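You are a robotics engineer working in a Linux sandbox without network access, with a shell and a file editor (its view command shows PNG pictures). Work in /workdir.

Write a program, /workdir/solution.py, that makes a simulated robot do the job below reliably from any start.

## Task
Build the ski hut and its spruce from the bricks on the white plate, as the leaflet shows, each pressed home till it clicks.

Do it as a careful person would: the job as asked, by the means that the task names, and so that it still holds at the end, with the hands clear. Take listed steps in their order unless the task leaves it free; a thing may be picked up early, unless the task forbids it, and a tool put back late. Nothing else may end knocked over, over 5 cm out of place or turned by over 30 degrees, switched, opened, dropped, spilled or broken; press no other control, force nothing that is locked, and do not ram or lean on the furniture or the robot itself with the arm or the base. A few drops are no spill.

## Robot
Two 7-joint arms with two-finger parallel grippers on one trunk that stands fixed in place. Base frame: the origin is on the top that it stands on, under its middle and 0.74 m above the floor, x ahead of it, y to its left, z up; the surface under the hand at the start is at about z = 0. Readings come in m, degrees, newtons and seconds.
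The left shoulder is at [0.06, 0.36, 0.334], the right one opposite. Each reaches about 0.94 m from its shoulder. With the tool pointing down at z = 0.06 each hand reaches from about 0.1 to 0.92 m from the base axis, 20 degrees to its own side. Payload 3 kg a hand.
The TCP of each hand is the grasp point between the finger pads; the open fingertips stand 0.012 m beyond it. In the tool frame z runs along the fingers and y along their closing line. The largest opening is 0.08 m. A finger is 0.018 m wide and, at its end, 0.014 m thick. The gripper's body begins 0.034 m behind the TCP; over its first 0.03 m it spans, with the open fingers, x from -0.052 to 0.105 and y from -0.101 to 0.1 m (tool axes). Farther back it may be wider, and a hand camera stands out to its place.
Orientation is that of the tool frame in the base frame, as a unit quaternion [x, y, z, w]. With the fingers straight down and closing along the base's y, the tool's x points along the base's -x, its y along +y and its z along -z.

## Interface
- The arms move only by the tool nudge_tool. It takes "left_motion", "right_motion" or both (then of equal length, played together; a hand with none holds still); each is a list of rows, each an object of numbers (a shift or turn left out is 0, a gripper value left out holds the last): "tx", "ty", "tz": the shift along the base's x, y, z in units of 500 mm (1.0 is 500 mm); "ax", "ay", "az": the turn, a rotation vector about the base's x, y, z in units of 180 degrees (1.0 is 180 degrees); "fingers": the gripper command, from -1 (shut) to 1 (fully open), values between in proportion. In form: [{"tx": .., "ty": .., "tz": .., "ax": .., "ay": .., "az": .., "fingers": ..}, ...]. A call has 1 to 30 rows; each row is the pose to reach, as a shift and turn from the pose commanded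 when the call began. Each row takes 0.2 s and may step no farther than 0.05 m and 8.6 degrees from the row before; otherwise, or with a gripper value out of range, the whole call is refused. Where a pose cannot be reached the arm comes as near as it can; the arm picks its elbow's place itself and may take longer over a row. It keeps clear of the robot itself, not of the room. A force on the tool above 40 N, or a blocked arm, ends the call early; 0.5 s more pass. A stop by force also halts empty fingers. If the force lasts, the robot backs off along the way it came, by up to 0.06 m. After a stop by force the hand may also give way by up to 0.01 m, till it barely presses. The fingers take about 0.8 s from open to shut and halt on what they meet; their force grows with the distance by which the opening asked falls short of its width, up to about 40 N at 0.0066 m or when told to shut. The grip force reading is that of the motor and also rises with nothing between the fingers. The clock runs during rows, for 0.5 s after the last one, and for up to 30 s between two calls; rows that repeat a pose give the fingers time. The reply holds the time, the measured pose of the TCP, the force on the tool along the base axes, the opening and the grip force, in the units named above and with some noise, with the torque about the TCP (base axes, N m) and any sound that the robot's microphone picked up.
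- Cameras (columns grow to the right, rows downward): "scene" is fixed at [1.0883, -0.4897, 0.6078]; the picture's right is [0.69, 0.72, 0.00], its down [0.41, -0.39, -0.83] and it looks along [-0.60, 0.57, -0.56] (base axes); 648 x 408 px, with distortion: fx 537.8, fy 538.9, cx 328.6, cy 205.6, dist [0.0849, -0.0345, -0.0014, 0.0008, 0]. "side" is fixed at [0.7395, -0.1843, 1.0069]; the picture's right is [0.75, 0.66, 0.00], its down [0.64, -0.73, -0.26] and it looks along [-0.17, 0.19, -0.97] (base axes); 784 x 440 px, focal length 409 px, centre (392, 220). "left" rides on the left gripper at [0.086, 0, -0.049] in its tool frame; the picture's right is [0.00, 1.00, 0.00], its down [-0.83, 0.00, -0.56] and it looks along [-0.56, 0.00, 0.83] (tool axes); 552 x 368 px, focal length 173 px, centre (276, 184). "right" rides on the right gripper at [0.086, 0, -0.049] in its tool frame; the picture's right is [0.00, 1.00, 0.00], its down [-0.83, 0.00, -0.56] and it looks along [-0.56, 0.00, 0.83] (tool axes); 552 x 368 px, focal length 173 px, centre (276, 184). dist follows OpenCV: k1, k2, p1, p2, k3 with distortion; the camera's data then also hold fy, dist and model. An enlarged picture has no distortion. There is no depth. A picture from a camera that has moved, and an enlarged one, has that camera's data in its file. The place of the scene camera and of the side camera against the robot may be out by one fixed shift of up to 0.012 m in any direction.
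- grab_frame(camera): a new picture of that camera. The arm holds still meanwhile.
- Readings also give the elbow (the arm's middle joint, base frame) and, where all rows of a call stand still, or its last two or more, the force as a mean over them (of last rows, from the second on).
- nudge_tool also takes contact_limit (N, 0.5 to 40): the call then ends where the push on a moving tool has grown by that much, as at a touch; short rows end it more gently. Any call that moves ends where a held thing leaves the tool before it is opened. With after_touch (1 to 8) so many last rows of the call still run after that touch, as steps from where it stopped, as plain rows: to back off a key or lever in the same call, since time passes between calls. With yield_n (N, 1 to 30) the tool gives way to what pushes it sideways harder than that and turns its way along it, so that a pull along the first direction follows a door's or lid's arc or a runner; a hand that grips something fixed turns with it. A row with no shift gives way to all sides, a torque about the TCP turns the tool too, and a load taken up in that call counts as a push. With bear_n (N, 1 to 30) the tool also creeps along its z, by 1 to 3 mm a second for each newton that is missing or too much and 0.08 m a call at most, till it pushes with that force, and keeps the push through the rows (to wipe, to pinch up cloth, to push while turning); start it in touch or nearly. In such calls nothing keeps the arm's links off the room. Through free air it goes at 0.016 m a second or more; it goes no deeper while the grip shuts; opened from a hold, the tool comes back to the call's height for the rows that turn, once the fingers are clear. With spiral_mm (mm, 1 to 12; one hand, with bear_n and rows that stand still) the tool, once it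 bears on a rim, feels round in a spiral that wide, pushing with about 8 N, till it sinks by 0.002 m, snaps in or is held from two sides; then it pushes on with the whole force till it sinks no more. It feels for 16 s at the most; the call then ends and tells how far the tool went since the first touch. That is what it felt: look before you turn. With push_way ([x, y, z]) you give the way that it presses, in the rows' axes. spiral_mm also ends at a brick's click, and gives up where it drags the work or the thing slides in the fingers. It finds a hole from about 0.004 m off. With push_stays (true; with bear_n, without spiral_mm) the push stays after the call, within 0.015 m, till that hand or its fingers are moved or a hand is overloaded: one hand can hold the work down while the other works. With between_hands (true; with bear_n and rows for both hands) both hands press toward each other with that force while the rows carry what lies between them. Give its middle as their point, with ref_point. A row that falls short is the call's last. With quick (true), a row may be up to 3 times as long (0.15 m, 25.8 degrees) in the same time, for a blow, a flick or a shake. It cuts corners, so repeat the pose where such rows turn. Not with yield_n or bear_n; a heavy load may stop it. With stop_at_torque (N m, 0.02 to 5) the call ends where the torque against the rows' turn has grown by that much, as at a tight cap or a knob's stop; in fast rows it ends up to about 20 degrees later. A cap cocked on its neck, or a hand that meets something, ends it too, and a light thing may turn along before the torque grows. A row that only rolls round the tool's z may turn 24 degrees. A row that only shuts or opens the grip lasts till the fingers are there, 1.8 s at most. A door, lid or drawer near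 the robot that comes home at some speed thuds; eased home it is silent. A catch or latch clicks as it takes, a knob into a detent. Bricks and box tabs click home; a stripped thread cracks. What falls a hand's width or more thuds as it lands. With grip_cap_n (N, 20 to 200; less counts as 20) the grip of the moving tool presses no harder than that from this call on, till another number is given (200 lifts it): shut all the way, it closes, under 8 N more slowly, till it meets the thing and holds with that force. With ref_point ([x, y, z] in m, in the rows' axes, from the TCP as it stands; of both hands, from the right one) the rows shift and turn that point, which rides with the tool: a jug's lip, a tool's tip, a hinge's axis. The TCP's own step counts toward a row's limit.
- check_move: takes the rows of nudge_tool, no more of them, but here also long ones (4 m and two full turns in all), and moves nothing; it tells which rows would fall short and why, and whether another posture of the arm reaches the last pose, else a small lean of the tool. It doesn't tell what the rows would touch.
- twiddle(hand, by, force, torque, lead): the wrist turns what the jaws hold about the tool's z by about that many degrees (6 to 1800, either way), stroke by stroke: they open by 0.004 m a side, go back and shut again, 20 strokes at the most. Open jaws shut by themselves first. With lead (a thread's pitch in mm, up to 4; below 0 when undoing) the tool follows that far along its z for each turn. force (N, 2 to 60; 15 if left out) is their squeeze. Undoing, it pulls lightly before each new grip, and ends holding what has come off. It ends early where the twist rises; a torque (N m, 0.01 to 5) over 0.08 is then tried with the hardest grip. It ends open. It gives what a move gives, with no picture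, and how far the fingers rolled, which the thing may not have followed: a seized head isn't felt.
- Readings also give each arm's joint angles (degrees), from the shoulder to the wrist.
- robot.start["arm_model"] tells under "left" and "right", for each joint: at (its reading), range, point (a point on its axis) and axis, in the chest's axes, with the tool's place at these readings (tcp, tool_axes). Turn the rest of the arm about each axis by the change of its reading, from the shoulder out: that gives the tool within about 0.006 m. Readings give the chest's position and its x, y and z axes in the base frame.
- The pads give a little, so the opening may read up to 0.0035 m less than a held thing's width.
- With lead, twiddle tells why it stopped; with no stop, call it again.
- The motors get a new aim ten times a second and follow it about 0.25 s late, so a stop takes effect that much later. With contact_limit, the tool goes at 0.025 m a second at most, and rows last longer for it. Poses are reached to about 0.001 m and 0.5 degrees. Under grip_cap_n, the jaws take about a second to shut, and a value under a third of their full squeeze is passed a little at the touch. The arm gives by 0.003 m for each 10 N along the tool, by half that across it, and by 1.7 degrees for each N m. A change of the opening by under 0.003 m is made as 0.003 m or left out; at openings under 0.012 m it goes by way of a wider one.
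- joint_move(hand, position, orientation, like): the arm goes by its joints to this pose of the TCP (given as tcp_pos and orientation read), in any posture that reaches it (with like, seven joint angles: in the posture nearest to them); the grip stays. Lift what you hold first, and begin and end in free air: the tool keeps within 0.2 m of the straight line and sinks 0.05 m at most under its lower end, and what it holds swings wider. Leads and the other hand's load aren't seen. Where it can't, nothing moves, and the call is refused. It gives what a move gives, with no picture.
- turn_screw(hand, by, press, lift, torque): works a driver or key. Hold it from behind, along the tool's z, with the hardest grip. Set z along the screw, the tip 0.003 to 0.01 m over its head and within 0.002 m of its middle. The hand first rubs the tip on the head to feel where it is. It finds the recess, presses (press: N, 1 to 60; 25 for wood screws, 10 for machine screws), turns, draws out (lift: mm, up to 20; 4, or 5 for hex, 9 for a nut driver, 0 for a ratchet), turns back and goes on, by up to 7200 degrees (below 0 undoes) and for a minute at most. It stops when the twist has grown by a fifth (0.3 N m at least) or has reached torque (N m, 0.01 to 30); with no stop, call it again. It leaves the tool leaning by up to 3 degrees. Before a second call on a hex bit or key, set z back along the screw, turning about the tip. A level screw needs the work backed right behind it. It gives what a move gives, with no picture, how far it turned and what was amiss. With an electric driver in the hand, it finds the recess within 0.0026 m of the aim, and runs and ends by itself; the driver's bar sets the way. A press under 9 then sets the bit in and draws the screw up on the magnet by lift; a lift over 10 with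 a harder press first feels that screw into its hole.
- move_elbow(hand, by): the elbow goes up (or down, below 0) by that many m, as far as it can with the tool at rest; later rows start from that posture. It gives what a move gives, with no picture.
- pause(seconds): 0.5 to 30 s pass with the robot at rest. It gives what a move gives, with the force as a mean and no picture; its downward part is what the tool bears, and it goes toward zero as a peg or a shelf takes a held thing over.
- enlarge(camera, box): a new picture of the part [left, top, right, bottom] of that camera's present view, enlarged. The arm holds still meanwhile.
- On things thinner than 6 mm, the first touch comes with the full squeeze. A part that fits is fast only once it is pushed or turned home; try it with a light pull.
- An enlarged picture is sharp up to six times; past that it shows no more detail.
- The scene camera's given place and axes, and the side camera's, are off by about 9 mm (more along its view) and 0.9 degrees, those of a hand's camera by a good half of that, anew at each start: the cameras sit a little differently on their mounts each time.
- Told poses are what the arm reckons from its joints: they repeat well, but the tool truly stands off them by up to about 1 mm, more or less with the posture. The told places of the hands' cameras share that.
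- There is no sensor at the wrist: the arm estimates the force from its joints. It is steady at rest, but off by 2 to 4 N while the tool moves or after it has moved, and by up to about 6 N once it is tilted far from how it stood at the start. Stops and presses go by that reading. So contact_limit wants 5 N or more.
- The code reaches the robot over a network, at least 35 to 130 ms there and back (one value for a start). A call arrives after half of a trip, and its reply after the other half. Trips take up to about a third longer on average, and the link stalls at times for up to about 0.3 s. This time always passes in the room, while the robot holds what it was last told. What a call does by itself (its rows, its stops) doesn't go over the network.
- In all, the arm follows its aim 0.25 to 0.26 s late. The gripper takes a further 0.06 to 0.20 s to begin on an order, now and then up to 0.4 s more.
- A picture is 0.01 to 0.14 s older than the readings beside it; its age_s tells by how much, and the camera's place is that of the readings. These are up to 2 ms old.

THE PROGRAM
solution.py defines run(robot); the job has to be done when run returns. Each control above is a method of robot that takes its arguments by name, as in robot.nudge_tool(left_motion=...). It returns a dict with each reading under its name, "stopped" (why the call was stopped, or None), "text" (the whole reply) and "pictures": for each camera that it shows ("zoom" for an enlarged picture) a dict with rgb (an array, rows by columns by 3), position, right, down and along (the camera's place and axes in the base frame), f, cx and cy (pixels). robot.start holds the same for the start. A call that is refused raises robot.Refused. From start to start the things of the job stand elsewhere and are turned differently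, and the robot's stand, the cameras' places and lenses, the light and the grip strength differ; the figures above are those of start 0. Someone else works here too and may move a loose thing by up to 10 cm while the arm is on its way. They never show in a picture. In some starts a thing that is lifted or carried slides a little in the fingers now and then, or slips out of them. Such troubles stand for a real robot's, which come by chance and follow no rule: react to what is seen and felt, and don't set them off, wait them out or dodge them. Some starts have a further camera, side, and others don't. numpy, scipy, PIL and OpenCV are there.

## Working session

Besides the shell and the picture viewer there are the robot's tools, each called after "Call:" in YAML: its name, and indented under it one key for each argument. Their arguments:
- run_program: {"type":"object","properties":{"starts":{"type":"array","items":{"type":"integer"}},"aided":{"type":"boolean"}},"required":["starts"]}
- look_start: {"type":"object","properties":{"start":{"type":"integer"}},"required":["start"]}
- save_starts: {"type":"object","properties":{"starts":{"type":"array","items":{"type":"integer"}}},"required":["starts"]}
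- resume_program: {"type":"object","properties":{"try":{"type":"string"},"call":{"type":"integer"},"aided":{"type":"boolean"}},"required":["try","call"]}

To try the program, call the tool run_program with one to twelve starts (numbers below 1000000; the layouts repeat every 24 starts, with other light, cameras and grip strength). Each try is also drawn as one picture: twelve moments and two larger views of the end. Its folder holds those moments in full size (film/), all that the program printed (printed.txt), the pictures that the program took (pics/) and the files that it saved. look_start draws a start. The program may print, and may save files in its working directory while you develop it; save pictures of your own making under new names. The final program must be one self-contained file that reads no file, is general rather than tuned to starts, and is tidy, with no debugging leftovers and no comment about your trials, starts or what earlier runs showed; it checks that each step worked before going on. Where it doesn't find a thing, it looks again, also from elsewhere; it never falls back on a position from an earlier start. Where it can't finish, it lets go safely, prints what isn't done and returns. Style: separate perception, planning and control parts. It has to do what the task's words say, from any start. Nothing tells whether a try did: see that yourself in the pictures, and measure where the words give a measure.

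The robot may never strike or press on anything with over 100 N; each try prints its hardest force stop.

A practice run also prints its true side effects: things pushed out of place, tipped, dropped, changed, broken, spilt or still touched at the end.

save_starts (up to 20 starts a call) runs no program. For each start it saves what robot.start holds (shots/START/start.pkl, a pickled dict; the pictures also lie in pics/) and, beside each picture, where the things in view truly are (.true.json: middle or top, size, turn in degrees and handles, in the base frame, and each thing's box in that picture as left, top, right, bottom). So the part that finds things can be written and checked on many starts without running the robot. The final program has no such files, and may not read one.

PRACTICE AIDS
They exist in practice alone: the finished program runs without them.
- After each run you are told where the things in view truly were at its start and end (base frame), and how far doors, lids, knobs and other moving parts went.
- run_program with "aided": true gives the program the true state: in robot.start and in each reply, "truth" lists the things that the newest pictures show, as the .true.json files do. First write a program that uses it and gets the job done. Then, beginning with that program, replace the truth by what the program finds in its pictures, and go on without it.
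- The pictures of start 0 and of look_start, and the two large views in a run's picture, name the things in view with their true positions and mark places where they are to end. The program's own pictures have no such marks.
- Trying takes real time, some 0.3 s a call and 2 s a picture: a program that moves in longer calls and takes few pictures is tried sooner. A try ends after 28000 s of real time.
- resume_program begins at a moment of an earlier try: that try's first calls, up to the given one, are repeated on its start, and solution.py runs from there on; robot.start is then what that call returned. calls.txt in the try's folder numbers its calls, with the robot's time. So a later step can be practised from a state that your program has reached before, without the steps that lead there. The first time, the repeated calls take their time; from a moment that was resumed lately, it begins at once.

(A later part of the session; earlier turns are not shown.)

```bash
cd /workdir && cat src/e_plan.py
```

```text
# ======================================================================================
# Planning: clearance and paths
# ======================================================================================

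ROW_SHIFT, ROW_TURN = 0.04, 7.5 * DEG       # the longest step of one row
TRAVEL_HEIGHTS = (0.07, 0.11, 0.16, 0.24, 0.34)
KEEP_OFF = 0.098                            # the robot brings no hand nearer than this to the axis of an arm's foot
SQUEEZE = 3 * MM                            # how much of the safety margins may be given up in a tight place


def fixtures(chains):
    """The camera mast and the feet of the arms."""
    blocks = [Post.between((-0.062, -0.042, 0), (0.022, 0.042, 0.08)),
              Box.between((-0.13, -0.03, 0), (0.0, 0.03, 0.09)),
              Box.between((-0.11, -0.025, 0), (-0.01, 0.025, 1.2))]
    for chain in chains:
        foot = flat_pose(*chain.shoulder[:2], 0)
        blocks += [Box.between((-0.155, -0.096, 0), (0.0, 0.096, 0.025), foot),
                   Box.between((-0.155, -0.075, 0), (-0.01, 0.075, 0.14), foot)]
        blocks += [Post.between((-r, -r, 0), (r, r, top), foot) for r, top in ((0.072, 0.04), (0.066, 0.1), (0.059, 0.25))]
    return blocks


class Surroundings:
    """What one arm has to keep clear of: the table, big blocks, the other arm and bricks."""

    def __init__(self, chain, blocks, other_arm, bricks):
        self.chain, self.blocks, self.other_arm = chain, blocks, other_arm
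        self.crowns = np.concatenate([np.zeros((0, 3))] + [apply(b.pose, b.shape.crown) for b in bricks])

    def room(self, tools, joints, opening, load=None):
        """The least room beyond the safety margins at any of these poses; `load` is a brick in the tool frame."""
        chain, fingers = self.chain, finger_blocks(opening) + ([load.bulk] if load else [])
        tips = np.concatenate([block.corners() for block in fingers])
        body, tips = (np.einsum("nab,kb->nka", tools[:, :3, :3], p) + tools[:, None, :3, 3]
                      for p in (HAND_POINTS, tips))
        hand, balls = np.concatenate([body, tips], 1), chain.balls(joints)
        moving, own = chain.ball_link >= 2, chain.ball_link <= 1
        rooms = [math.inf if body[..., 2].min() > 5 * MM else -1]
        for block in self.blocks:
            if block.distance(tools[:, :3, 3]).min() < 0.2:
                rooms.append(block.distance(hand).min() - 7 * MM)
            rooms.append((block.distance(balls[:, moving]) - chain.ball_radius[moving]).min() - 5 * MM)
        centres, radii, axes = self.other_arm
        rooms.append((apart(balls, centres[None]) - radii - chain.ball_radius[:, None]).min() - 12 * MM)
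        links = np.concatenate([balls[:, own], np.broadcast_to(centres, (len(tools), *centres.shape))], 1)
        links, radii = (links - tools[:, None, :3, 3]) @ tools[:, :3, :3], np.append(chain.ball_radius[own], radii)
        rooms += [(block.distance(links) - radii).min() - 18 * MM for block in HAND_BLOCKS + fingers]
        off_axes = apart(body[..., :2], axes[None]).min() - KEEP_OFF
        rooms.append(max(off_axes, off_axes / 2))
        for tool, low_body, low_tip in zip(tools, body[..., 2].min(1), tips[..., 2].min(1)):
            away = np.linalg.norm(self.crowns[:, :2] - tool[:2, 3], axis=1)
            for blocks, low, span, margin in ((HAND_BLOCKS, low_body, 0.17, 5 * MM), (fingers, low_tip, 0.09, 0.6 * MM)):
                points = self.crowns[(away < span) & (self.crowns[:, 2] > low - 0.02)]
                if len(points):
                    points = apply(invert(tool), points)
                    rooms += [block.distance(points).min() - margin for block in blocks]
        return min(rooms)

    def allows(self, tools, opening, load=None, spare=0.0, seed=None):
        """Whether the arm can follow these poses, one after the other, and keep clear."""
        if not len(tools):
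            return True
        joints, sound = self.chain.solve(tools, seed)
        smooth = len(tools) < 2 or np.abs(np.diff(joints, axis=0)).max() < 30 * DEG
        return bool(sound.all() and smooth and self.room(np.array(tools), joints, opening, load) >= spare)

    def swing(self, start, end):
        """The glide between two poses that turns the hand the way round which its last joint allows."""
        (first, last), _ = self.chain.solve([start, end])
        turn = self.chain.sense * ((last[0] - last[6]) - (first[0] - first[6]))
        return glide(start, end, turn + wrapped(heading_of(end) - heading_of(start) - turn))

    def routes(self, start, end, opening, load=None, floor=0.0):
        """Yields ways from `start` to `end`, as legs of poses: up, across (above `floor` if it can be) and down."""
        def clear(leg, spare):
            inner = [tool for tool in leg if min(np.linalg.norm((tool - other)[:2, 3]) for other in (start, end)) > 0.07]
            return self.allows(leg, opening, load, -SQUEEZE) and self.allows(inner, opening, load, spare)

        def dislike(way):
            height, detour = way
            return height + 0.1 * detour + (height < floor)

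        lowest = (max if load else min)(start[2, 3], end[2, 3])
        heights = {lowest, max(lowest, floor), *(height for height in TRAVEL_HEIGHTS if height > lowest + 0.02)}
        sidesteps = [(reach * math.cos(a), reach * math.sin(a), 0) for reach in (0.11, 0.22) for a in np.arange(8) * 45 * DEG]
        for height, detour in sorted(itertools.product(heights, (False, True)), key=dislike):
            a, b = (raised(tool, max(0, height - tool[2, 3])) for tool in (start, end))
            up, down = glide(start, a), glide(b, end)
            if not (clear(up, 0) and clear(down, 0)):
                continue
            vias = [shifted(tool, step) for tool in (a, b) for step in sidesteps] if detour else [a]
            for via in sorted(vias, key=lambda via: gap(a, via)[0] + gap(via, b)[0]):
                across = self.swing(a, via), self.swing(via, b)
                if all(clear(leg, 8 * MM) for leg in sorted(across, key=len)):
                    yield [leg for leg in (up, *across, down) if leg]
                    break

    def connects(self, start, end, opening, load=None):
        return next(self.routes(start, end, opening, load), None) is not None


def apart(points, others):
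    return np.linalg.norm(points[:, :, None] - others[:, None], axis=-1)


def wrapped(angle):
    return (angle + math.pi) % (2 * math.pi) - math.pi


def tool_pose(position, heading, tilt=0.0, roll=0.0):
    """Fingers down, turned to `heading`; a tilt above zero lifts the camera's side of the hand."""
    return pose(position, (0, 0, heading)) @ pose(rotvec=(roll, tilt, 0)) @ FINGERS_DOWN


def heading_of(tool):
    return math.atan2(-tool[0, 1], tool[1, 1])


def glide(start, end, turn=None):
    """Poses a row apart from `start` (left out) to `end`, turning about the vertical by `turn`."""
    if max(gap(start, end)) < 1e-6:
        return []
    heading = heading_of(start)
    turn = wrapped(heading_of(end) - heading) if turn is None else turn
    first, last = (rotvec_of(flat_pose(0, 0, -heading_of(tool)) @ tool @ invert(FINGERS_DOWN)) for tool in (start, end))
    shift = end[:3, 3] - start[:3, 3]
    count = math.ceil(max(np.linalg.norm(shift) / ROW_SHIFT, math.hypot(turn, np.linalg.norm(last - first)) / ROW_TURN))
    return [pose(start[:3, 3] + t * shift, (0, 0, heading + t * turn)) @ pose(rotvec=first + t * (last - first)) @ FINGERS_DOWN
            for t in np.arange(1, count + 1) / count]


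# ======================================================================================
# Planning: grasps and transfers
# ======================================================================================

PICK_RISE, SEAT_RISE = 0.06, 0.032          # how far from a loose brick, and above a seat, the hand waits and looks
PICK_SLACK, RELEASE_SLACK = 0.014, 0.005    # how much wider than the brick the fingers open
WIDEST = 0.08
SHALLOW_DEPTH = 8.5 * MM                    # how far the fingers reach down a brick that has neighbours at its seat
TOUCH_GAP = 3 * MM                          # from how high over a brick the fingers feel their way down onto it
TILTS = np.array([0, 12, -12, 24, -22, 35]) * DEG


@dataclass(eq=False)
class Grasp:
    tool: np.ndarray        # the tool's pose in the brick's frame
    width: float            # nothing, or the widest opening, where the fingers only bear on top of the brick
    cost: float
    hover: float = 0.0      # how far above its seat the brick must be let go; 0 if the grip can press it home

    @property
    def grips(self):
        return 0 < self.width < WIDEST

    def opening(self, slack):
        return min(WIDEST, self.width + slack)


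def square_grasp(shape, degrees, tilt, low, offset, hover=0.0):
    """Fingers that close along the brick's y turned by `degrees`, with their lowest edge `low` above its foot."""
    tool = tool_pose((offset, 0, low + TIP * math.cos(tilt) + 0.009 * abs(math.sin(tilt))), degrees * DEG, tilt)
    tool = shifted(tool, -0.6 * TIP * tool[:3, 2] * (1, 1, 0))
    width = np.ptp(shape.corners @ tool[:3, 1])
    return Grasp(tool, width, 0.04 * abs(tilt) / DEG + 0.5 * (width > 0.05) + 0.7 * (shape is LONG and offset != 0), hover)


def square_grasps(shape):
    """Ways to hold an upright brick by two opposite walls, the plainest first."""
    grasps = []
    for degrees in range(0, 360, 30 if shape is ROUND else 180 if shape is SLOPE else 90):
        offsets = (-4.5 * MM,) if shape is SLOPE else (0, -0.014, 0.014) if shape is LONG and degrees % 180 == 0 else (0,)
        for offset in offsets:
            low = 1.5 * MM if shape is FLAT else STUD_HEIGHT + 3.5 * MM
            grasps += [square_grasp(shape, degrees, tilt, low, offset) for tilt in TILTS]
            if shape is not FLAT:
                grasps.append(square_grasp(shape, degrees, 0, shape.height - SHALLOW_DEPTH, offset,
                                           hover=STUD_HEIGHT + SHALLOW_DEPTH + 1.0 * MM))
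    return sorted(grasps, key=lambda grasp: grasp.cost)


def touching_pose(point, heading, tilt):
    """The tool's pose with the lowest part of the shut fingers on the point."""
    return tool_pose(point, heading, tilt) @ pose((0.009 * np.sign(tilt), 0, -TIP))


def touch(brick, finger, heading, tilt, off_centre):
    """A way to bear on a brick's top, in its middle or toward its rim: with both fingers shut (0) or one open one (-1, 1)."""
    points = apply(brick.pose, brick.shape.skin)
    top = points[points[:, 2] > points[:, 2].max() - 1.5 * MM]
    toward_hand = np.sign(tilt) * np.array([math.cos(heading), math.sin(heading), 0])
    point = top.mean(0) + np.clip(off_centre, 0, 0.6) * (top[(top @ toward_hand).argmax()] - top.mean(0))
    tool = touching_pose(point + (0, 0, TOUCH_GAP), heading, tilt) @ pose((0, finger * (WIDEST / 2 + 7 * MM), 0))
    return Grasp(invert(brick.pose) @ tool, abs(finger) * WIDEST, 0.01 * abs(tilt) / DEG + abs(off_centre))


GRASPS = {shape: square_grasps(shape) for shape in SHAPES}


@dataclass
class Hold:
    """One arm with one grasp at one place."""
    side: str
    grasp: Grasp
    frame: np.ndarray       # the brick's pose there
    at_seat: bool = False
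    room: float = -math.inf
    cost: float = math.inf

    @property
    def tool(self):
        return self.frame @ self.grasp.tool

    @property
    def entry(self):
        """Where the hand waits and looks before it goes in."""
        if self.at_seat:
            return raised(self.tool, SEAT_RISE + self.grasp.hover)
        return shifted(self.tool, PICK_RISE * unit((0, 0, 1) - self.tool[:3, 2]))

    def judged(self, around):
        """Works out the room and the cost; a hold that the arm can't get to keeps an endless cost."""
        chain, tool = around[self.side].chain, raised(self.tool, self.grasp.hover if self.at_seat else 0)
        if np.linalg.norm((tool[:3, 3] - 0.207 * tool[:3, 2] - chain.shoulder)[:2]) > 0.81:
            return self
        tools = np.array([tool, (tool + self.entry) / 2, self.entry])
        joints, sound = chain.solve(tools)
        to_limit = np.minimum(joints - chain.low, chain.high - joints).min()
        if sound.all() and to_limit > 8 * DEG:
            self.room = around[self.side].room(tools, joints, self.grasp.opening(RELEASE_SLACK if self.at_seat else PICK_SLACK))
            if self.room > (1.5 * MM if self.grasp.grips and not self.at_seat else 0):
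                strain = max(0, 1 - to_limit / (30 * DEG)) + max(0, 1 - (joints[:, 3].min() - 36 * DEG) / (25 * DEG))
                self.cost = 0.5 * strain + 0.8 * max(0, 1 - self.room / (12 * MM))
        return self


def feasible(holds):
    return [hold for hold in holds if hold.cost < math.inf]


@dataclass
class Transfer:
    brick: Brick
    take: Hold
    put: Hold
    seat: Brick = None      # None where the brick only comes to another place on the table


class Planner:
    """Chooses the arm, the grasp and, where one grasp can't do it, a place to set the brick down between."""

    def __init__(self, site):
        self.site, self.random = site, np.random.default_rng(0)
        self.failures = []      # holds that were tried in vain

    def bad_marks(self, hold):
        return sum(hold.side == other.side and np.all(np.less(gap(hold.tool, other.tool), (0.012, 10 * DEG)))
                   for other in self.failures)

    def untried_spots(self, without=None):
        spots = self.site.free_spots(without)
        for hold in self.failures:
            spots = spots[np.linalg.norm(spots - hold.frame[:2, 3], axis=1) > 0.04]
        return spots

    def seat_holds(self, seat, site):
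        """The ways to bring a brick to its seat: with a grip that can press it home if there is one."""
        frame, screens, around = site.plate @ seat.pose, [brick.bulk for brick in site.assembly()], site.surroundings()
        top = apply(raised(frame, 8 * MM), seat.shape.crown)
        for shallow in (False, True):
            holds = feasible(Hold(side, grasp, frame, at_seat=True).judged(around)
                             for side in around for grasp in GRASPS[seat.shape] if bool(grasp.hover) == shallow)
            for hold in holds:
                hidden = np.any([screen.hides(apply(hold.tool, CAMERA_PLACE), top) for screen in screens], 0).mean()
                hold.cost += hold.grasp.cost + 3 * hidden + 0.3 * (hold.side != site.working) + self.bad_marks(hold)
            if holds:
                return sorted(holds, key=lambda hold: hold.cost)
        return []

    def direct(self, brick, puts, around):
        """The ways to take the brick with one of the grasps that suit its seat, as (cost, take, put)."""
        ways = []
        for put in puts:
            if len(ways) > 3 and put.cost > min(way[0] for way in ways):
                break
            for take in feasible(Hold(put.side, put.grasp, frame).judged(around) for frame in brick.shape.alike(brick.pose)):
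                distance, turn = gap(take.frame, put.frame)
                if self.bad_marks(take) < 2:
                    ways.append((put.cost + take.cost + distance + 0.1 * turn + self.bad_marks(take), take, put))
        return sorted(ways, key=lambda way: way[0])

    def approachable(self, take, around):
        return around[take.side].connects(self.site.rest_pose(take.side), take.entry, take.grasp.opening(PICK_SLACK))

    def passable(self, transfer, around):
        take, put = transfer.take, transfer.put
        load = transfer.brick.moved(invert(take.tool))
        return around[take.side].connects(take.entry, put.entry, take.grasp.width, load) and self.approachable(take, around)

    def relay(self, brick, puts, around):
        """A transfer to a free spot from which one of the `puts` can take the brick on."""
        takes = feasible(Hold(side, grasp, brick.pose).judged(around)
                         for side in around for grasp in GRASPS[brick.shape] if not grasp.hover)
        takes = sorted((take for take in takes if self.bad_marks(take) < 2),
                       key=lambda take: take.cost + take.grasp.cost + self.bad_marks(take))
        spots = self.untried_spots(brick)
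        detour = sum(weight * np.linalg.norm(spots - frame[:2, 3], axis=1) for weight, frame in ((1, brick.pose), (1.5, self.site.plate)))
        takes, tries = takes[:5], 0
        for spot, turn in itertools.product(spots[np.argsort(detour)][:60], np.array([0, 45, -45, 90, -90, 135, -135, 180]) * DEG):
            there = Brick(brick.shape, brick.colour, flat_pose(*spot, yaw_of(brick.pose) + turn))
            for take in takes:
                put = Hold(take.side, take.grasp, there.pose).judged(around)
                if put.cost < 0.4:
                    if any(onward.cost < 0.4 for _, onward, _ in self.direct(there, puts[:6], around)):
                        if self.passable(Transfer(brick, take, put), around):
                            return Transfer(brick, take, put)
                        takes = takes[1:] + takes[:1]
                        tries += 1
                    break
            if tries > 8:
                break
        return None

    def touches(self, brick, around):
        """Yields ways to bear on a brick that the hand can get to; where room is short, the most promising are varied."""
        for fingers in ((0,), (-1, 1)):
            ways = list(itertools.product(around, fingers, np.arange(0, 360, 15) * DEG, np.array([0, 25, -25, 42, 55]) * DEG, [0]))
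            for spread in (1, 0.6, 0.4, 0.3, 0):
                holds = [Hold(side, touch(brick, *way), brick.pose).judged(around) for side, *way in ways]
                takes = sorted(feasible(holds), key=lambda take: take.cost + take.grasp.cost)
                yield from (take for take in takes[:12] if not self.bad_marks(take) and self.approachable(take, around))
                best = [ways[k] for k in np.argsort([-hold.room for hold in holds])[:10]]
                ways = [(*way[:2], *self.random.normal(way[2:], spread * np.array([7 * DEG, 7 * DEG, 0.4]))) for way in best * 20]

    def slide(self, brick, _, around):
        """A transfer that draws a brick which can't be gripped over the table, to where there is more room."""
        takes = list(itertools.islice(self.touches(brick, around), 6))
        for end, take in itertools.product(self.site.slide_ends(brick)[:60], takes):
            put = Hold(take.side, take.grasp, end).judged(around)
            if put.cost < math.inf and around[take.side].allows(glide(take.tool, put.tool), take.grasp.width, spare=-1 * MM):
                return Transfer(brick, take, put)
        return None

    def way_to_set_down(self, side, tool, load):
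        """A hold on the nearest free spot where the arm can leave the brick that it has, or None."""
        around, spots = self.site.surroundings(), self.untried_spots()
        grasp = Grasp(invert(load.pose), np.ptp(apply(load.pose, load.shape.corners)[:, 1]), 0)
        spots = spots[np.argsort(np.linalg.norm(spots - tool[:2, 3], axis=1))]
        for spot, turn in itertools.product(spots, np.array([0, 45, -45, 90, -90]) * DEG):
            put = Hold(side, grasp, flat_pose(*spot, yaw_of(tool @ load.pose) + turn)).judged(around)
            if put.cost < 0.4 and around[side].connects(tool, put.entry, grasp.width, load):
                return put
        return None

    def next_transfer(self, seats):
        """The next transfer that brings one of these seats nearer to being filled, or None."""
        site, options, relays = self.site, [], []
        for seat in seats:
            puts = self.seat_holds(seat, site)
            for brick in (brick for brick in site.loose if puts and brick.like(seat)):
                around = site.surroundings(without=brick)
                options += [(cost, Transfer(brick, take, put, seat), around) for cost, take, put in self.direct(brick, puts, around)]
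                relays.append((brick, puts, around))
        for _, transfer, around in sorted(options, key=lambda option: option[0])[:6]:
            if self.passable(transfer, around):
                return transfer
        return next(filter(None, (means(*relay) for means in (self.relay, self.slide) for relay in relays)), None)

    def trouble_with(self, plate):
        """How hard the open seats would be to fill with the plate in this pose."""
        site, total = copy.copy(self.site), 0.0
        site.plate, site.loose, site.working = plate, [], None
        for seat in self.site.open_seats():
            holds = self.seat_holds(seat, site)
            total += holds[0].cost + 3 * bool(holds[0].grasp.hover) if holds else 100
            site.built = site.built + [seat]
        return total
```

```bash
cd /workdir && cat src/g_arm.py src/h_job.py
```

```text
# ======================================================================================
# Control: one arm, its fingers and its camera
# ======================================================================================

WRIGGLE = 3.5 * DEG         # a twist to and fro that lets a brick slide on the studs while the plate stays


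class Hindered(Exception):
    """A step didn't come out as planned."""


class Barred(Hindered):
    """The robot can't take an arm along the way that was planned."""


class Link:
    """The line to the robot; it keeps the newest readings and counts the clicks that are heard."""

    def __init__(self, robot):
        self.robot, self.reading, self.clicks = robot, robot.start, 0

    def call(self, control, **arguments):
        try:
            reply = getattr(self.robot, control)(**arguments)
        except self.robot.Refused as refusal:
            raise Hindered(f"{control} was refused: {refusal}") from refusal
        if "left_tcp_pos" in reply:
            self.reading = reply
        self.clicks += any(line.startswith("heard") and "click" in line for line in reply["text"].splitlines())
        return reply


class Arm:
    MOST_ROWS = 20

    def __init__(self, link, side):
        self.link, self.side = link, side
        self.chain = Chain(link.reading["arm_model"][side], chest_pose(link.reading))
        self.lens = link.reading["pictures"][side]
        self.mount = invert(self.tool) @ camera_pose(self.lens)
        self.correction = np.eye(4)         # from the camera's pose as told to its true one

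    def read(self, name):
        return np.array(self.link.reading[f"{self.side}_{name}"], float)

    @property
    def tool(self):
        return pose(self.read("tcp_pos"), Rotation.from_quat(self.read("orientation")).as_rotvec())

    @property
    def opening(self):
        return float(self.read("opening"))

    # ---- motion

    def _motion(self, steps, opening=None):
        rows = [dict(zip(("tx", "ty", "tz", "ax", "ay", "az"), np.append(np.divide(shift, 0.5), np.divide(turn, math.pi)).tolist()))
                for shift, turn in steps]
        if opening is not None:
            rows[0]["fingers"] = float(np.clip(2 * opening / WIDEST - 1, -1, 1))
        return {f"{self.side}_motion": rows}

    def _steps(self, poses):
        start = self.tool
        return [(p[:3, 3] - start[:3, 3], rotvec_of(p @ invert(start))) for p in poses]

    def send(self, steps, opening=None, **options):
        """Plays rows of (shift, rotation vector), each counted from the pose commanded so far."""
        return self.link.call("nudge_tool", **self._motion(steps, opening), **options)

    def within_reach(self, poses, opening):
        """The first poses, up to a little before any that the robot says it would fall short of."""
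        text = self.link.call("check_move", **self._motion(self._steps(poses), opening))["text"]
        short = re.search(r"fall short: row (\d+)", text)
        return poses[:max(0, int(short[1]) - 3)] if short else poses

    def follow(self, poses, opening=None, **options):
        """Moves through the poses; raises Hindered if the arm is stopped or can't get there."""
        elbow_up = False
        while poses:
            poses = [p for a, b in zip([self.tool, *poses], poses) for p in glide(a, b)] or poses[-1:]
            part = self.within_reach(poses[:self.MOST_ROWS], opening)
            if not part:
                if elbow_up:
                    raise Barred(f"the {self.side} arm can't go on along its way")
                self.raise_elbow()
                elbow_up = True
                continue
            reply = self.send(self._steps(part), opening, **options)
            if reply["stopped"]:
                raise Hindered(f"the {self.side} arm was stopped: {reply['stopped']}")
            distance, angle = gap(self.tool, part[-1])
            if distance > 6 * MM or angle > 3 * DEG:
                raise Hindered(f"the {self.side} arm fell short by {distance / MM:.0f} mm")
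            poses, elbow_up = poses[len(part):], False

    def go(self, target, opening=None, **options):
        self.follow(glide(self.tool, target), opening, **options)

    def settle(self, target, offset, share):
        """Makes that share of a small move, by way of a pose `offset` from its end so that the joints come unstuck."""
        step = invert(self.tool) @ target
        target = self.tool @ pose(share * step[:3, 3], share * rotvec_of(step))
        via = shifted(target, offset) @ flat_pose(0, 0, 0.6 * DEG)
        self.send(self._steps([*glide(self.tool, via), via, target]))

    def press(self, free, limit, drag=None, ease=True):
        """Pushes straight down, `free` of the way through air, till a click is heard or the force reaches `limit`.

        Once in touch, the tool wriggles aside and round by `drag` (x, y, angle). With `ease` the push is taken off at the end.
        """
        start, idle, clicks = self.tool, self.read("wrist_force")[2], self.link.clicks
        course, ordered, step = start, np.zeros((2, 3)), free + 2 * MM

        def beyond(frame):
            return np.array([self.tool[:3, 3] - frame[:3, 3], rotvec_of(self.tool @ invert(frame))])

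        while self.link.clicks == clicks and self.read("wrist_force")[2] - idle < limit and -ordered[0, 2] < free + 0.024:
            move = -beyond(course)
            move[0, 2] = -step
            rows = [move / 2, move]
            if drag is not None and self.read("wrist_force")[2] - idle > 2.5:
                move, twist = np.array([(*drag[:2], 0), (0, 0, drag[2])]), np.array([(0, 0, 0), (0, 0, WRIGGLE)])
                rows = [move * (k + 1) / 24 + twist * (-1) ** (k // 2) * min(1, (23 - k) // 2 / 4) for k in range(24)]
                course, drag = shifted(start, move[0]) @ flat_pose(0, 0, -drag[2]), None
            if self.send(rows)["stopped"]:
                return
            ordered, step = ordered + move, 2 * MM
        if ease:
            self.send([beyond(start) - ordered])

    def set_fingers(self, opening):
        self.send([((0, 0, 0), (0, 0, 0))], opening)

    def raise_elbow(self):
        """Brings the elbow back over the arm's plane, where the planner expects it."""
        if abs(self.read("joint angles")[2]) > 8:
            self.link.call("move_elbow", hand=self.side, by=0.2)

    # ---- camera

    def _view(self, picture):
        blocks = finger_blocks(self.opening) + HAND_BLOCKS[:1]
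        return View.of(picture, self.correction, [block.moved(self.tool) for block in blocks])

    def look(self):
        return self._view(self.link.call("grab_frame", camera=self.side)["pictures"][self.side])

    def look_at(self, point, radius):
        """An enlarged view of what lies within `radius` of the point."""
        size = np.array(self.lens["rgb"].shape[1::-1])
        wide = View(self.lens["rgb"], self.tool @ self.mount @ self.correction, self.lens["f"], size / 2)
        pixels = wide.project(point + radius * np.vstack([np.eye(3), -np.eye(3)]) * (1, 1, 0.5))
        half = size / 2 * np.clip((np.ptp(pixels, axis=0) / size).max(), 1 / 6, 1)
        middle = np.clip((pixels.min(0) + pixels.max(0)) / 2, half, size - half)
        box = np.rint([*(middle - half), *(middle + half)]).astype(int).tolist()
        return self._view(self.link.call("enlarge", camera=self.side, box=box)["pictures"]["zoom"])


# ======================================================================================
# Control: looking over the site
# ======================================================================================

LOOKOUT_HEIGHT = 0.38
LOOKOUTS = [(0.62, 0.06, -25), (0.25, 0.10, -90)]          # x, y and heading of the left hand; the right one mirrors them
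MORE_LOOKOUTS = [(0.30, 0.22, 0), (0.66, 0.22, 40), (0.42, -0.12, -60), (0.50, 0.0, -150)]


class Crew:
    """The two arms at their site: one moves at a time, along planned routes."""

    def __init__(self, robot):
        self.link = Link(robot)
        self.arms = {side: Arm(self.link, side) for side in ("left", "right")}
        self.site = Site({side: arm.chain for side, arm in self.arms.items()})

    def get_ready(self):
        for side, arm in self.arms.items():
            arm.go(raised(arm.tool, self.site.rest_pose(side)[2, 3] - arm.tool[2, 3]), WIDEST)
            arm.go(self.site.rest_pose(side))

    def park(self):
        side = self.site.working
        if side:
            self.travel(self.arms[side], self.site.rest_pose(side))
            self.site.working = None

    def use(self, side):
        if self.site.working != side:
            self.park()
            self.site.working = side
        return self.arms[side]

    def travel(self, arm, target, opening=None, load=None):
        """Takes the hand to the target; where the robot balks at one route, goes on by another."""
        around = self.site.surroundings()[arm.side]
        for passed_over in range(6):
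            routes = around.routes(arm.tool, target, opening or arm.opening, load, self.site.safe_height())
            legs = next(itertools.islice(routes, passed_over, None), None)
            if legs is None:
                break
            with contextlib.suppress(Barred):
                for leg in legs:
                    arm.follow(leg, opening)
                    arm.raise_elbow()
                return
        raise Hindered(f"the {arm.side} arm has no clear way")


class Surveyor:
    """Fills in the site from the hand cameras."""

    def __init__(self, crew):
        self.crew, self.site = crew, crew.site
        self.sightings = {side: [] for side in crew.arms}

    def tour(self, lookouts, sides=None):
        """Brings a hand to each of the lookouts that it can reach, and yields its arm there."""
        for side in sides or sorted(self.crew.arms, key=lambda side: side != self.site.working):
            sense = 1 if side == "left" else -1
            for x, y, heading in lookouts:
                arm = self.crew.use(side)
                try:
                    self.crew.travel(arm, tool_pose((x, sense * y, LOOKOUT_HEIGHT), sense * heading * DEG, 20 * DEG), WIDEST)
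                except Hindered as trouble:
                    print(f"A lookout is passed over: {trouble}.")
                    continue
                yield arm

    def survey(self):
        """Finds the furniture and the plate, calibrates the cameras and then finds the bricks."""
        views = []
        for arm in self.tour(LOOKOUTS):
            views.append((arm, arm.look()))
            self.sight_plate(arm, views[-1][1])
        self.map_room([view for _, view in views])
        for arm in self.tour(MORE_LOOKOUTS) if self.site.plate is None else ():
            if self.sight_plate(arm, arm.look()):
                break
        if self.site.plate is None:
            raise Hindered("the white plate isn't found")
        for side in sorted(self.crew.arms, key=lambda side: side != self.site.working):
            self.calibrate_camera(self.crew.use(side))
            for arm in self.tour(LOOKOUTS, [side]):
                self.scan(arm)
        for arm, view in views:
            view.camera = view.camera @ arm.correction
        self.map_room([view for _, view in views])
        if self.site.missing():
            self.review()

    def map_room(self, views):
        foot = find_leaflet(views)
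        leaflet = leaflet_blocks(foot)
        self.site.furniture = leaflet + find_bins(views, leaflet + self.site.fixtures)
        self.site.ground += list(apply(foot, [(-0.2, 0, 0), (0.2, 0, 0)])[:, :2])
        self.site.ground += [chain.shoulder[:2] for chain in self.site.chains.values()]

    def sight_plate(self, arm, view):
        """Looks for the bare plate from afar and notes the sighting for the camera's calibration."""
        for guess in TableMap(view, self.site.fixtures).plate_guesses()[:3]:
            close = arm.look_at(guess[:3, 3], 0.1)
            fit = locate_bare_plate(close, guess, 6 * DEG)
            if fit:
                self.note_plate(arm, close, fit)
                return True
        return False

    def note_plate(self, arm, view, fit):
        known = fit.pose if self.site.plate is None else self.site.plate
        frame = min(BASE.alike(fit.pose), key=lambda frame: gap(frame, known)[1])
        self.sightings[arm.side].append((view.camera @ invert(arm.correction), invert(view.camera) @ frame))
        self.site.plate = flat_pose(*frame[:2, 3], yaw_of(frame))

    def calibration_poses(self, arm):
        """Four poses close over the plate, with the hand turned as differently as it can be."""
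        around, options = self.site.surroundings()[arm.side], []
        outward = self.site.plate[:3, 3] - arm.chain.shoulder
        outward[2] = 0
        spot = self.site.plate[:3, 3] - unit(outward) * max(0, np.linalg.norm(outward) - 0.74)
        for turn in range(12):
            for height in (0.09, 0.14, 0.2):
                tool = tool_pose(spot + (0, 0, height), turn * 30 * DEG)
                tool = tool @ pose((0, 0.03 * (-1) ** turn, 0))
                if around.allows([tool], WIDEST, spare=0.015):
                    options.append((arm.chain.solve(tool)[0][0, 6], tool))
                    break
        options.sort(key=lambda option: option[0])
        return [options[k][1] for k in np.unique(np.linspace(0.5, len(options) - 1, 4).astype(int))] if options else []

    def sight_plate_closely(self, arm):
        """Sights the plate from each calibration pose; gives the misfit of the calibration that follows."""
        sightings, count = self.sightings[arm.side], 0
        for tool in self.calibration_poses(arm):
            try:
                self.crew.travel(arm, tool, WIDEST)
            except Hindered as trouble:
                print(f"A look at the plate is left out: {trouble}.")
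                continue
            if sightings:
                arm.correction, self.site.plate, _ = calibrate(sightings, self.site.plate)
            view = arm.look_at(self.site.plate[:3, 3], 0.085)
            fit = locate_bare_plate(view, self.site.plate, 2 * DEG)
            if fit:
                self.note_plate(arm, view, fit)
                count += 1
        if count < 2:
            return math.inf
        arm.correction, self.site.plate, misfit = calibrate(sightings, self.site.plate)
        return misfit

    def calibrate_camera(self, arm):
        """Measures how the camera sits on its mount; begins anew if the sightings don't agree."""
        for tolerance in (0.5 * MM, 0.7 * MM, 1.2 * MM, 2 * MM):
            if self.sight_plate_closely(arm) < tolerance:
                return
            self.sightings[arm.side].clear()
            arm.correction = np.eye(4)
            for _ in self.tour(LOOKOUTS + MORE_LOOKOUTS, [arm.side]):
                if self.sight_plate(arm, arm.look()):
                    break
        raise Hindered(f"the {arm.side} camera can't be calibrated on the plate")

    def track_plate(self, arm):
        """Finds the plate with what is built on it, also if it was pushed away."""
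        site, wide = self.site, arm.look()
        if not wide.shows(site.plate[:3, 3], border=25):
            return
        view = arm.look_at(site.plate[:3, 3], 0.1)
        fit = locate(view, site.model(), levelled(site.plate), 6 * MM, 2 * DEG)
        if not is_sound(view, site.model(), fit):
            guesses = TableMap(wide, site.fixtures + site.furniture).assembly_guesses(site.model(), site.plate)[:4]
            view = arm.look_at(guesses[0][:3, 3], 0.11)
            fit = max((locate(view, site.model(), guess, 0.018, 7 * DEG) for guess in guesses), key=lambda fit: fit.quality)
            if not is_sound(view, site.model(), fit):
                return
        frames = [fit.pose] if site.built else BASE.alike(fit.pose)
        site.plate = levelled(min(frames, key=lambda frame: gap(frame, site.plate)[1]))
        site.plate_in_doubt = False

    def review(self):
        """Looks the site over again, from as many places as it takes to find the plate and all the bricks."""
        site = self.site
        for arm in itertools.chain(self.look_over(site.working), self.tour(LOOKOUTS), self.tour(MORE_LOOKOUTS)):
            if site.plate_in_doubt:
                self.track_plate(arm)
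            self.scan(arm)
            if not site.plate_in_doubt and not site.missing():
                return
        if site.plate_in_doubt:
            raise Hindered("the white plate isn't found")

    def look_over(self, side):
        """Lifts the working hand to where it sees far around, and yields its arm there."""
        if side:
            arm = self.crew.arms[side]
            around = self.site.surroundings()[side]
            for height in (0.3, 0.22, 0.15):
                if around.allows(glide(arm.tool, raised(arm.tool, height - arm.tool[2, 3])), WIDEST):
                    with contextlib.suppress(Barred):
                        arm.go(raised(arm.tool, height - arm.tool[2, 3]), WIDEST)
                    yield arm
                    break

    def scan(self, arm, near=None):
        """Brings the list of loose bricks up to date with what this hand's camera sees."""
        site = self.site
        table = TableMap(arm.look(), site.fixtures + site.furniture + site.assembly())
        site.loose = [brick for brick in site.loose if not table.is_bare(brick)]
        table.explain([brick for brick in site.loose if site.surplus(brick) <= 0])
        for spot in itertools.islice(filter(site.within_reach, table.spots()), 40):
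            if site.missing() or near is not None and math.dist(spot[:2], near[:2]) < 0.08:
                brick = identify(arm.look_at(spot, 0.065), spot, site.assembly())
                if brick:
                    site.note(brick)
                    table.explain([brick])
```

```bash
cd /workdir && cat src/i_build.py src/j_run.py
```

```text
# ======================================================================================
# Control: handling one brick
# ======================================================================================

PRESS_LIMIT = 35.0          # newtons
SLIDE_FORCE = 7.5           # newtons
SUNK, HOME = 3.3 * MM, 1.4 * MM     # how high over its seat a brick is seen that has begun to take in the studs, and one that is down
EMPTY = 0.02                # fingers that are shut further than this hold no brick


def stray(shape, offset):
    """How far sideways, at most, the offset takes a corner of the brick's foot."""
    foot = shape.corners[shape.corners[:, 2] == 0]
    return np.linalg.norm((apply(offset, foot) - foot)[:, :2], axis=1).max()


def clear_side(seat, built):
    """The diagonal, in the plate's frame, that leads from the seat away from any bricks beside it."""
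    middle, way = apply(seat.pose, (0, 0, 0.5 * PLATE_HEIGHT)), np.array([1.0, 1.0, 0.0])
    for axis in (0, 1):
        beside = middle + np.eye(3)[axis] * (np.abs(seat.pose[axis, :2]) @ seat.shape.half + 2 * MM)
        if any(other.shape.block.moved(other.pose).distance(beside) <= 0 for other in built):
            way[axis] = -1
    return way


class Handler:
    """Picks, sets down and seats bricks with the working arm."""

    def __init__(self, crew, surveyor):
        self.crew, self.site, self.surveyor = crew, crew.site, surveyor
        self.load = None        # the brick in the fingers, in the tool frame
        self.way_out = None     # the pose to draw back to while the hand is down among things
        self.clicked = set()    # the seats at which a click was heard

    @property
    def arm(self):
        return self.crew.arms[self.site.working]

    def held(self):
        if self.arm.opening < EMPTY:
            raise Hindered(f"the {self.load} has slipped out")
        return self.load.moved(self.arm.tool)

    def let_go(self, slack):
        self.arm.set_fingers(min(WIDEST, self.arm.opening + slack))
        self.load = None

    def draw_back(self):
        way_out, self.way_out = self.way_out, None
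        if way_out is not None:
            self.arm.go(way_out)

    def carry_over(self, put):
        """Carries the brick to over its place, high enough to be clear of whatever may stand there now."""
        over = raised(put.entry, max(0, self.site.safe_height() - put.entry[2, 3]))
        self.crew.travel(self.arm, over, load=self.load)

    # ---- on the table

    def find_again(self, brick):
        """Looks at a loose brick from close by and gives it as it lies now."""
        site, middle = self.site, brick.bulk.pose[:3, 3]
        seen = identify(self.arm.look_at(middle, 0.06), middle, site.assembly())
        site.loose = [other for other in site.loose if gap(other.pose, brick.pose)[0] > 0.02]
        if seen:
            site.note(seen)
        if not seen or not seen.like(brick):
            raise Hindered(f"the {brick} isn't where it was")
        return seen

    def reach_for(self, brick, take):
        """Brings the hand half way down to the brick, making sure on the way that it lies as planned."""
        arm, site = self.crew.use(take.side), self.site
        self.crew.travel(arm, take.entry, take.grasp.opening(PICK_SLACK))
        self.surveyor.scan(arm, near=brick.pose[:3, 3])
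        brick = self.find_again(brick)
        frame = min(brick.shape.alike(brick.pose), key=lambda frame: gap(frame, take.frame)[1])
        if np.any(np.greater(gap(frame, take.frame), (0.012, 12 * DEG))):
            raise Hindered(f"the {brick} has been moved")
        take.frame = frame
        if take.judged(site.surroundings(without=brick)).room < -SQUEEZE:
            raise Hindered(f"there is no room round the {brick}")
        self.way_out = take.entry
        arm.go(shifted(take.tool, 0.55 * (take.entry - take.tool)[:3, 3]))
        fit = refine(arm.look_at(brick.bulk.pose[:3, 3], 0.05), alone(brick), take.frame, site.assembly())
        site.loose.remove(brick)
        if fit.quality < PASSABLE or gap(fit.pose, take.frame)[0] > 2.5 * MM:
            raise Hindered(f"the {brick} has been moved")

    def pick(self, brick, take):
        self.reach_for(brick, take)
        arm = self.arm
        arm.go(take.tool, contact_limit=9)
        arm.set_fingers(0)
        if arm.opening < EMPTY:
            raise Hindered(f"the fingers have missed the {brick}")
        self.load = Brick(brick.shape, brick.colour, invert(arm.tool) @ take.frame)
        self.load.pose[1, 3] = 0
        self.draw_back()

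    def slide(self, brick, take, put):
        """Draws a brick over the table under the ends of the fingers."""
        self.reach_for(brick, take)
        arm, shift = self.arm, (put.frame - take.frame)[:3, 3] * (1, 1, 0)
        arm.set_fingers(take.grasp.width)
        arm.go(take.tool, contact_limit=9)
        arm.press(TOUCH_GAP, SLIDE_FORCE, ease=False)
        start, rows, self.way_out = arm.tool, math.ceil(np.linalg.norm(shift) / (8 * MM)), None
        try:
            arm.follow([shifted(start, shift * (k + 1) / rows) for k in range(rows)])
        finally:
            arm.send([((0, 0, 0.015), (0, 0, 0))], take.grasp.opening(PICK_SLACK))
        arm.go(put.entry)
        self.find_again(Brick(brick.shape, brick.colour, shifted(take.frame, shift)))

    def lower(self, depth):
        """Goes straight down by `depth` at most; tells whether the brick or the hand has touched before."""
        rows = math.ceil(depth / (6 * MM))
        return bool(self.arm.send([((0, 0, -depth * (k + 1) / rows), (0, 0, 0)) for k in range(rows)], contact_limit=7)["stopped"])

    def set_down(self, put):
        """Leaves the held brick on the table; the hand feels its way down in case something has come to lie there."""
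        arm = self.arm
        self.carry_over(put)
        self.way_out = arm.tool
        arm.follow([put.entry, raised(put.tool, 0.012)], contact_limit=9)
        self.lower(0.012)
        brick, self.way_out = self.held(), put.entry
        self.let_go(PICK_SLACK)
        self.draw_back()
        self.find_again(brick)

    # ---- on the plate

    def sight_plate(self, view, screens=()):
        site = self.site
        fit = locate(view, site.model(), levelled(site.plate), 5 * MM, 1.5 * DEG, screens)
        if not is_sound(view, site.model(), fit, screens):
            site.plate_in_doubt = True
            raise Hindered("the plate isn't where it was")
        site.plate = levelled(fit.pose, fit.pose[2, 3])

    def sight(self, seat, radius=0.055):
        """Measures the held brick and the plate in one picture; gives the brick's pose in its seat's frame."""
        site, arm = self.site, self.arm
        view = arm.look_at((self.held().bulk.pose[:3, 3] + apply(site.plate, seat.pose[:3, 3])) / 2, radius)
        fit = locate_held(view, arm.tool, self.load, site.assembly())
        if fit.quality < PASSABLE:
            raise Hindered(f"the {self.load} has moved in the fingers")
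        self.load.pose = invert(arm.tool) @ fit.pose
        self.sight_plate(view, [self.held()])
        return invert(site.plate @ seat.pose) @ fit.pose

    def aim(self, seat, height, aside=0.0):
        """The tool's pose that has the held brick so high over its seat and so far off its neighbours."""
        shift = clear_side(seat, self.site.built) * aside + (0, 0, height)
        return self.site.plate @ shifted(seat.pose, shift) @ invert(self.load.pose)

    def align(self, seat, height):
        """Corrects and looks till the held brick hangs squarely over its seat; gives its height there."""
        for share, tolerance in ((1, 0.45), (0.5, 0.45), (0.5, 0.5), (0.5, 0.55), (0.5, 0.6), (0.5, 0.7)):
            target = self.aim(seat, height)
            self.arm.settle(target, (self.aim(seat, height + 3 * MM, 1.2 * MM) - target)[:3, 3], share)
            offset = self.sight(seat)
            if stray(seat.shape, offset) < tolerance * MM and abs(offset[2, 3] - height) < 1 * MM:
                break
        return offset[2, 3]

    def least_hover(self, seat):
        """How far over its seat the brick, as it is held now, must be let go for the hand to keep clear."""
        around = self.site.surroundings()[self.arm.side]
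        for height in (0, *np.arange(STUD_HEIGHT + 2 * MM, BRICK_HEIGHT, 0.5 * MM)):
            if all(around.allows([self.aim(seat, height)], self.arm.opening + wider, spare=0.2 * MM if height else -0.6 * MM)
                   for wider in (0, RELEASE_SLACK)):
                return height
        raise Hindered(f"the {self.load} isn't held so that it can go to its seat")

    def place(self, seat, put):
        """Brings the held brick to its seat and presses it home."""
        arm = self.arm
        self.clicked.discard(seat)
        self.carry_over(put)
        self.sight(seat, 0.06 + 0.6 * gap(arm.tool, put.tool)[0])
        height = self.least_hover(seat) or STUD_HEIGHT + 2 * MM
        arm.go(self.aim(seat, BRICK_HEIGHT + STUD_HEIGHT + 4 * MM, 2 * MM))
        self.way_out = raised(arm.tool, 0.01)
        arm.go(self.aim(seat, height + 3 * MM, 2 * MM), contact_limit=9)
        pressed = False
        try:
            self.sight(seat)
            hover = self.least_hover(seat)
            hanging = self.align(seat, hover or STUD_HEIGHT + 2 * MM)
            pressed = not hover
            if pressed:
                self.press_held(seat, hanging)
        except Hindered as trouble:
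            if not pressed and arm.opening > EMPTY:
                raise
            print(f"The {seat} is left on its seat: {trouble}.")
        self.let_go(RELEASE_SLACK)
        self.way_out = raised(arm.tool, SEAT_RISE)
        self.draw_back()
        self.press_home(seat)

    def press(self, seat, free, limit, drag):
        clicks = self.crew.link.clicks
        self.arm.press(free, limit, drag)
        if self.crew.link.clicks > clicks:
            self.clicked.add(seat)

    def press_held(self, seat, hanging):
        """Presses the held brick down; while it only stands on the studs, lines it up anew and tries again."""
        limit = min(PRESS_LIMIT, 1.25 * self.arm.read("grasp_force"))       # more would push the brick up between the pads
        for attempt in range(2):
            if attempt:
                hanging = self.align(seat, STUD_HEIGHT + 2 * MM)
            self.press(seat, hanging - STUD_HEIGHT, limit, np.zeros(3) if attempt else None)
            if seat in self.clicked or self.sight(seat)[2, 3] < SUNK:
                return

    def sight_resting(self, seat):
        """Measures a brick that was let go over its seat; gives its pose in the seat's frame."""
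        site = self.site
        view = self.arm.look_at(apply(site.plate, seat.bulk.pose[:3, 3]), 0.06)
        guess = site.plate @ raised(seat.pose, 0.8 * STUD_HEIGHT)
        fit = locate(view, alone(seat), guess, 5 * MM, 6 * DEG, site.assembly(), RESTING, depths=(0, STUD_HEIGHT))
        self.sight_plate(view, [Brick(seat.shape, seat.colour, fit.pose)])
        offset = invert(site.plate @ seat.pose) @ fit.pose
        if fit.quality < PASSABLE or stray(seat.shape, offset) > 7 * MM:
            raise Hindered(f"the {seat} isn't over its seat")
        return offset

    def press_home(self, seat):
        """Presses on a brick that rests over its seat till it has clicked and is seen to be down."""
        for attempt in range(7):
            offset = self.sight_resting(seat)
            if seat in self.clicked and offset[2, 3] < HOME:
                self.site.built.append(seat)
                return
            self.press_from_above(seat, offset, attempt)
        raise Hindered(f"the {seat} hasn't clicked home")

    def pressing_pose(self, point):
        """A pose of the hand, as upright as the place allows, with the end of the shut fingers on the point."""
        around, heading = self.site.surroundings()[self.arm.side], heading_of(self.arm.tool)
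        for tilt, turn in itertools.product(TILTS, np.array([0, 30, -30, 90, -90, 180]) * DEG):
            tool = touching_pose(point, heading + turn, tilt)
            if around.allows([tool, *around.swing(raised(tool, 0.02), self.arm.tool)], 0):
                return tool
        raise Hindered("the hand can't get at the brick to press it")

    def press_from_above(self, seat, offset, attempt):
        """Presses on the brick with the shut fingers, drawing it into line as they touch it."""
        site, arm, drag = self.site, self.arm, None
        home, spot = site.plate @ seat.pose, seat.shape.studs.mean(0)
        if attempt or stray(seat.shape, offset) > 0.8 * MM:
            drag = np.append((1.3 + 0.3 * attempt) * (apply(home, spot) - apply(home @ offset, spot))[:2], -yaw_of(offset))
        tool = self.pressing_pose(apply(home @ offset, spot) + (0, 0, STUD_HEIGHT + 2 * MM))
        arm.follow(site.surroundings()[arm.side].swing(arm.tool, raised(tool, 0.014)), 0)
        arm.set_fingers(0)
        self.way_out = raised(tool, 0.025)
        arm.go(tool)
        self.press(seat, 2 * MM, PRESS_LIMIT, drag)
        self.draw_back()
        arm.set_fingers(0.04)


# ======================================================================================
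# Control: the job, step by step
# ======================================================================================

MOST_SETBACKS = 10          # for one brick


class Builder:
    def __init__(self, robot):
        self.crew = Crew(robot)
        self.site, self.surveyor, self.planner = self.crew.site, Surveyor(self.crew), Planner(self.crew.site)
        self.handler = Handler(self.crew, self.surveyor)

    def build(self):
        self.crew.get_ready()
        self.surveyor.survey()
        self.site.plate = min(BASE.alike(self.site.plate), key=self.planner.trouble_with)
        self.go_on()

    def go_on(self):
        for seats in STEPS.values():
            while any(seat not in self.site.built for seat in seats):
                self.fill_one([seat for seat in seats if seat not in self.site.built])

    def fill_one(self, seats):
        """Gets a brick onto one of these seats, whatever goes wrong on the way."""
        unsure = False
        for _ in range(MOST_SETBACKS):
            try:
                if unsure:
                    self.recover()
                unsure = False
                if not any(seat in self.site.built for seat in seats):
                    self.advance(seats)
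            except Hindered as trouble:
                print(f"Setback: {trouble}.")
                unsure = True
            if not unsure and any(seat in self.site.built for seat in seats):
                self.planner.failures.clear()
                return
        raise Hindered(f"the {seats[0]} can't be brought home")

    def advance(self, seats):
        """Carries out the next transfer."""
        transfer = self.planner.next_transfer(seats)
        if transfer is None:
            raise Hindered(f"no way is found to bring the {seats[0]} to its place")
        hold = transfer.take
        try:
            if hold.grasp.grips:
                self.handler.pick(transfer.brick, hold)
                hold = transfer.put
                self.handler.place(transfer.seat, hold) if transfer.seat else self.handler.set_down(hold)
            else:
                self.handler.slide(transfer.brick, hold, transfer.put)
        except Hindered:
            self.planner.failures.append(hold)
            raise

    def recover(self):
        """Draws the hand back, frees it and looks the site over again."""
        self.free_hand()
        self.surveyor.review()

    def free_hand(self):
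        handler, site = self.handler, self.site
        if site.working is None:
            return
        arm = handler.arm
        if handler.load:
            arm.set_fingers(0)
        if arm.opening < EMPTY:
            handler.load = None
        handler.draw_back()
        if handler.load:
            put = self.planner.way_to_set_down(arm.side, arm.tool, handler.load)
            if put is None:
                raise Hindered(f"there is no spot to leave the {handler.load}")
            self.planner.failures.append(put)
            handler.set_down(put)

    def leave_load(self):
        """The last resort for a brick that is still held: it is lowered onto what is below and let go."""
        handler = self.handler
        if handler.load:
            handler.way_out = handler.arm.tool
            any(handler.lower(0.1) for _ in range(5))
            handler.let_go(PICK_SLACK)
            handler.draw_back()

    def wind_up(self):
        """Lets go of any brick, takes the hands away and reports what is left undone."""
        for step in (self.free_hand, self.free_hand, self.leave_load, self.crew.park):
            try:
                step()
            except Hindered as trouble:
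                print(f"While winding up: {trouble}.")
        undone = ", ".join(map(str, self.site.open_seats()))
        print(f"Not built in: {undone}." if undone else "The hut and the spruce are built; every brick has clicked home.")


def run(robot):
    builder = Builder(robot)
    try:
        builder.build()
    except Hindered as trouble:
        print(f"The job is given up: {trouble}.")
    builder.wind_up()
```

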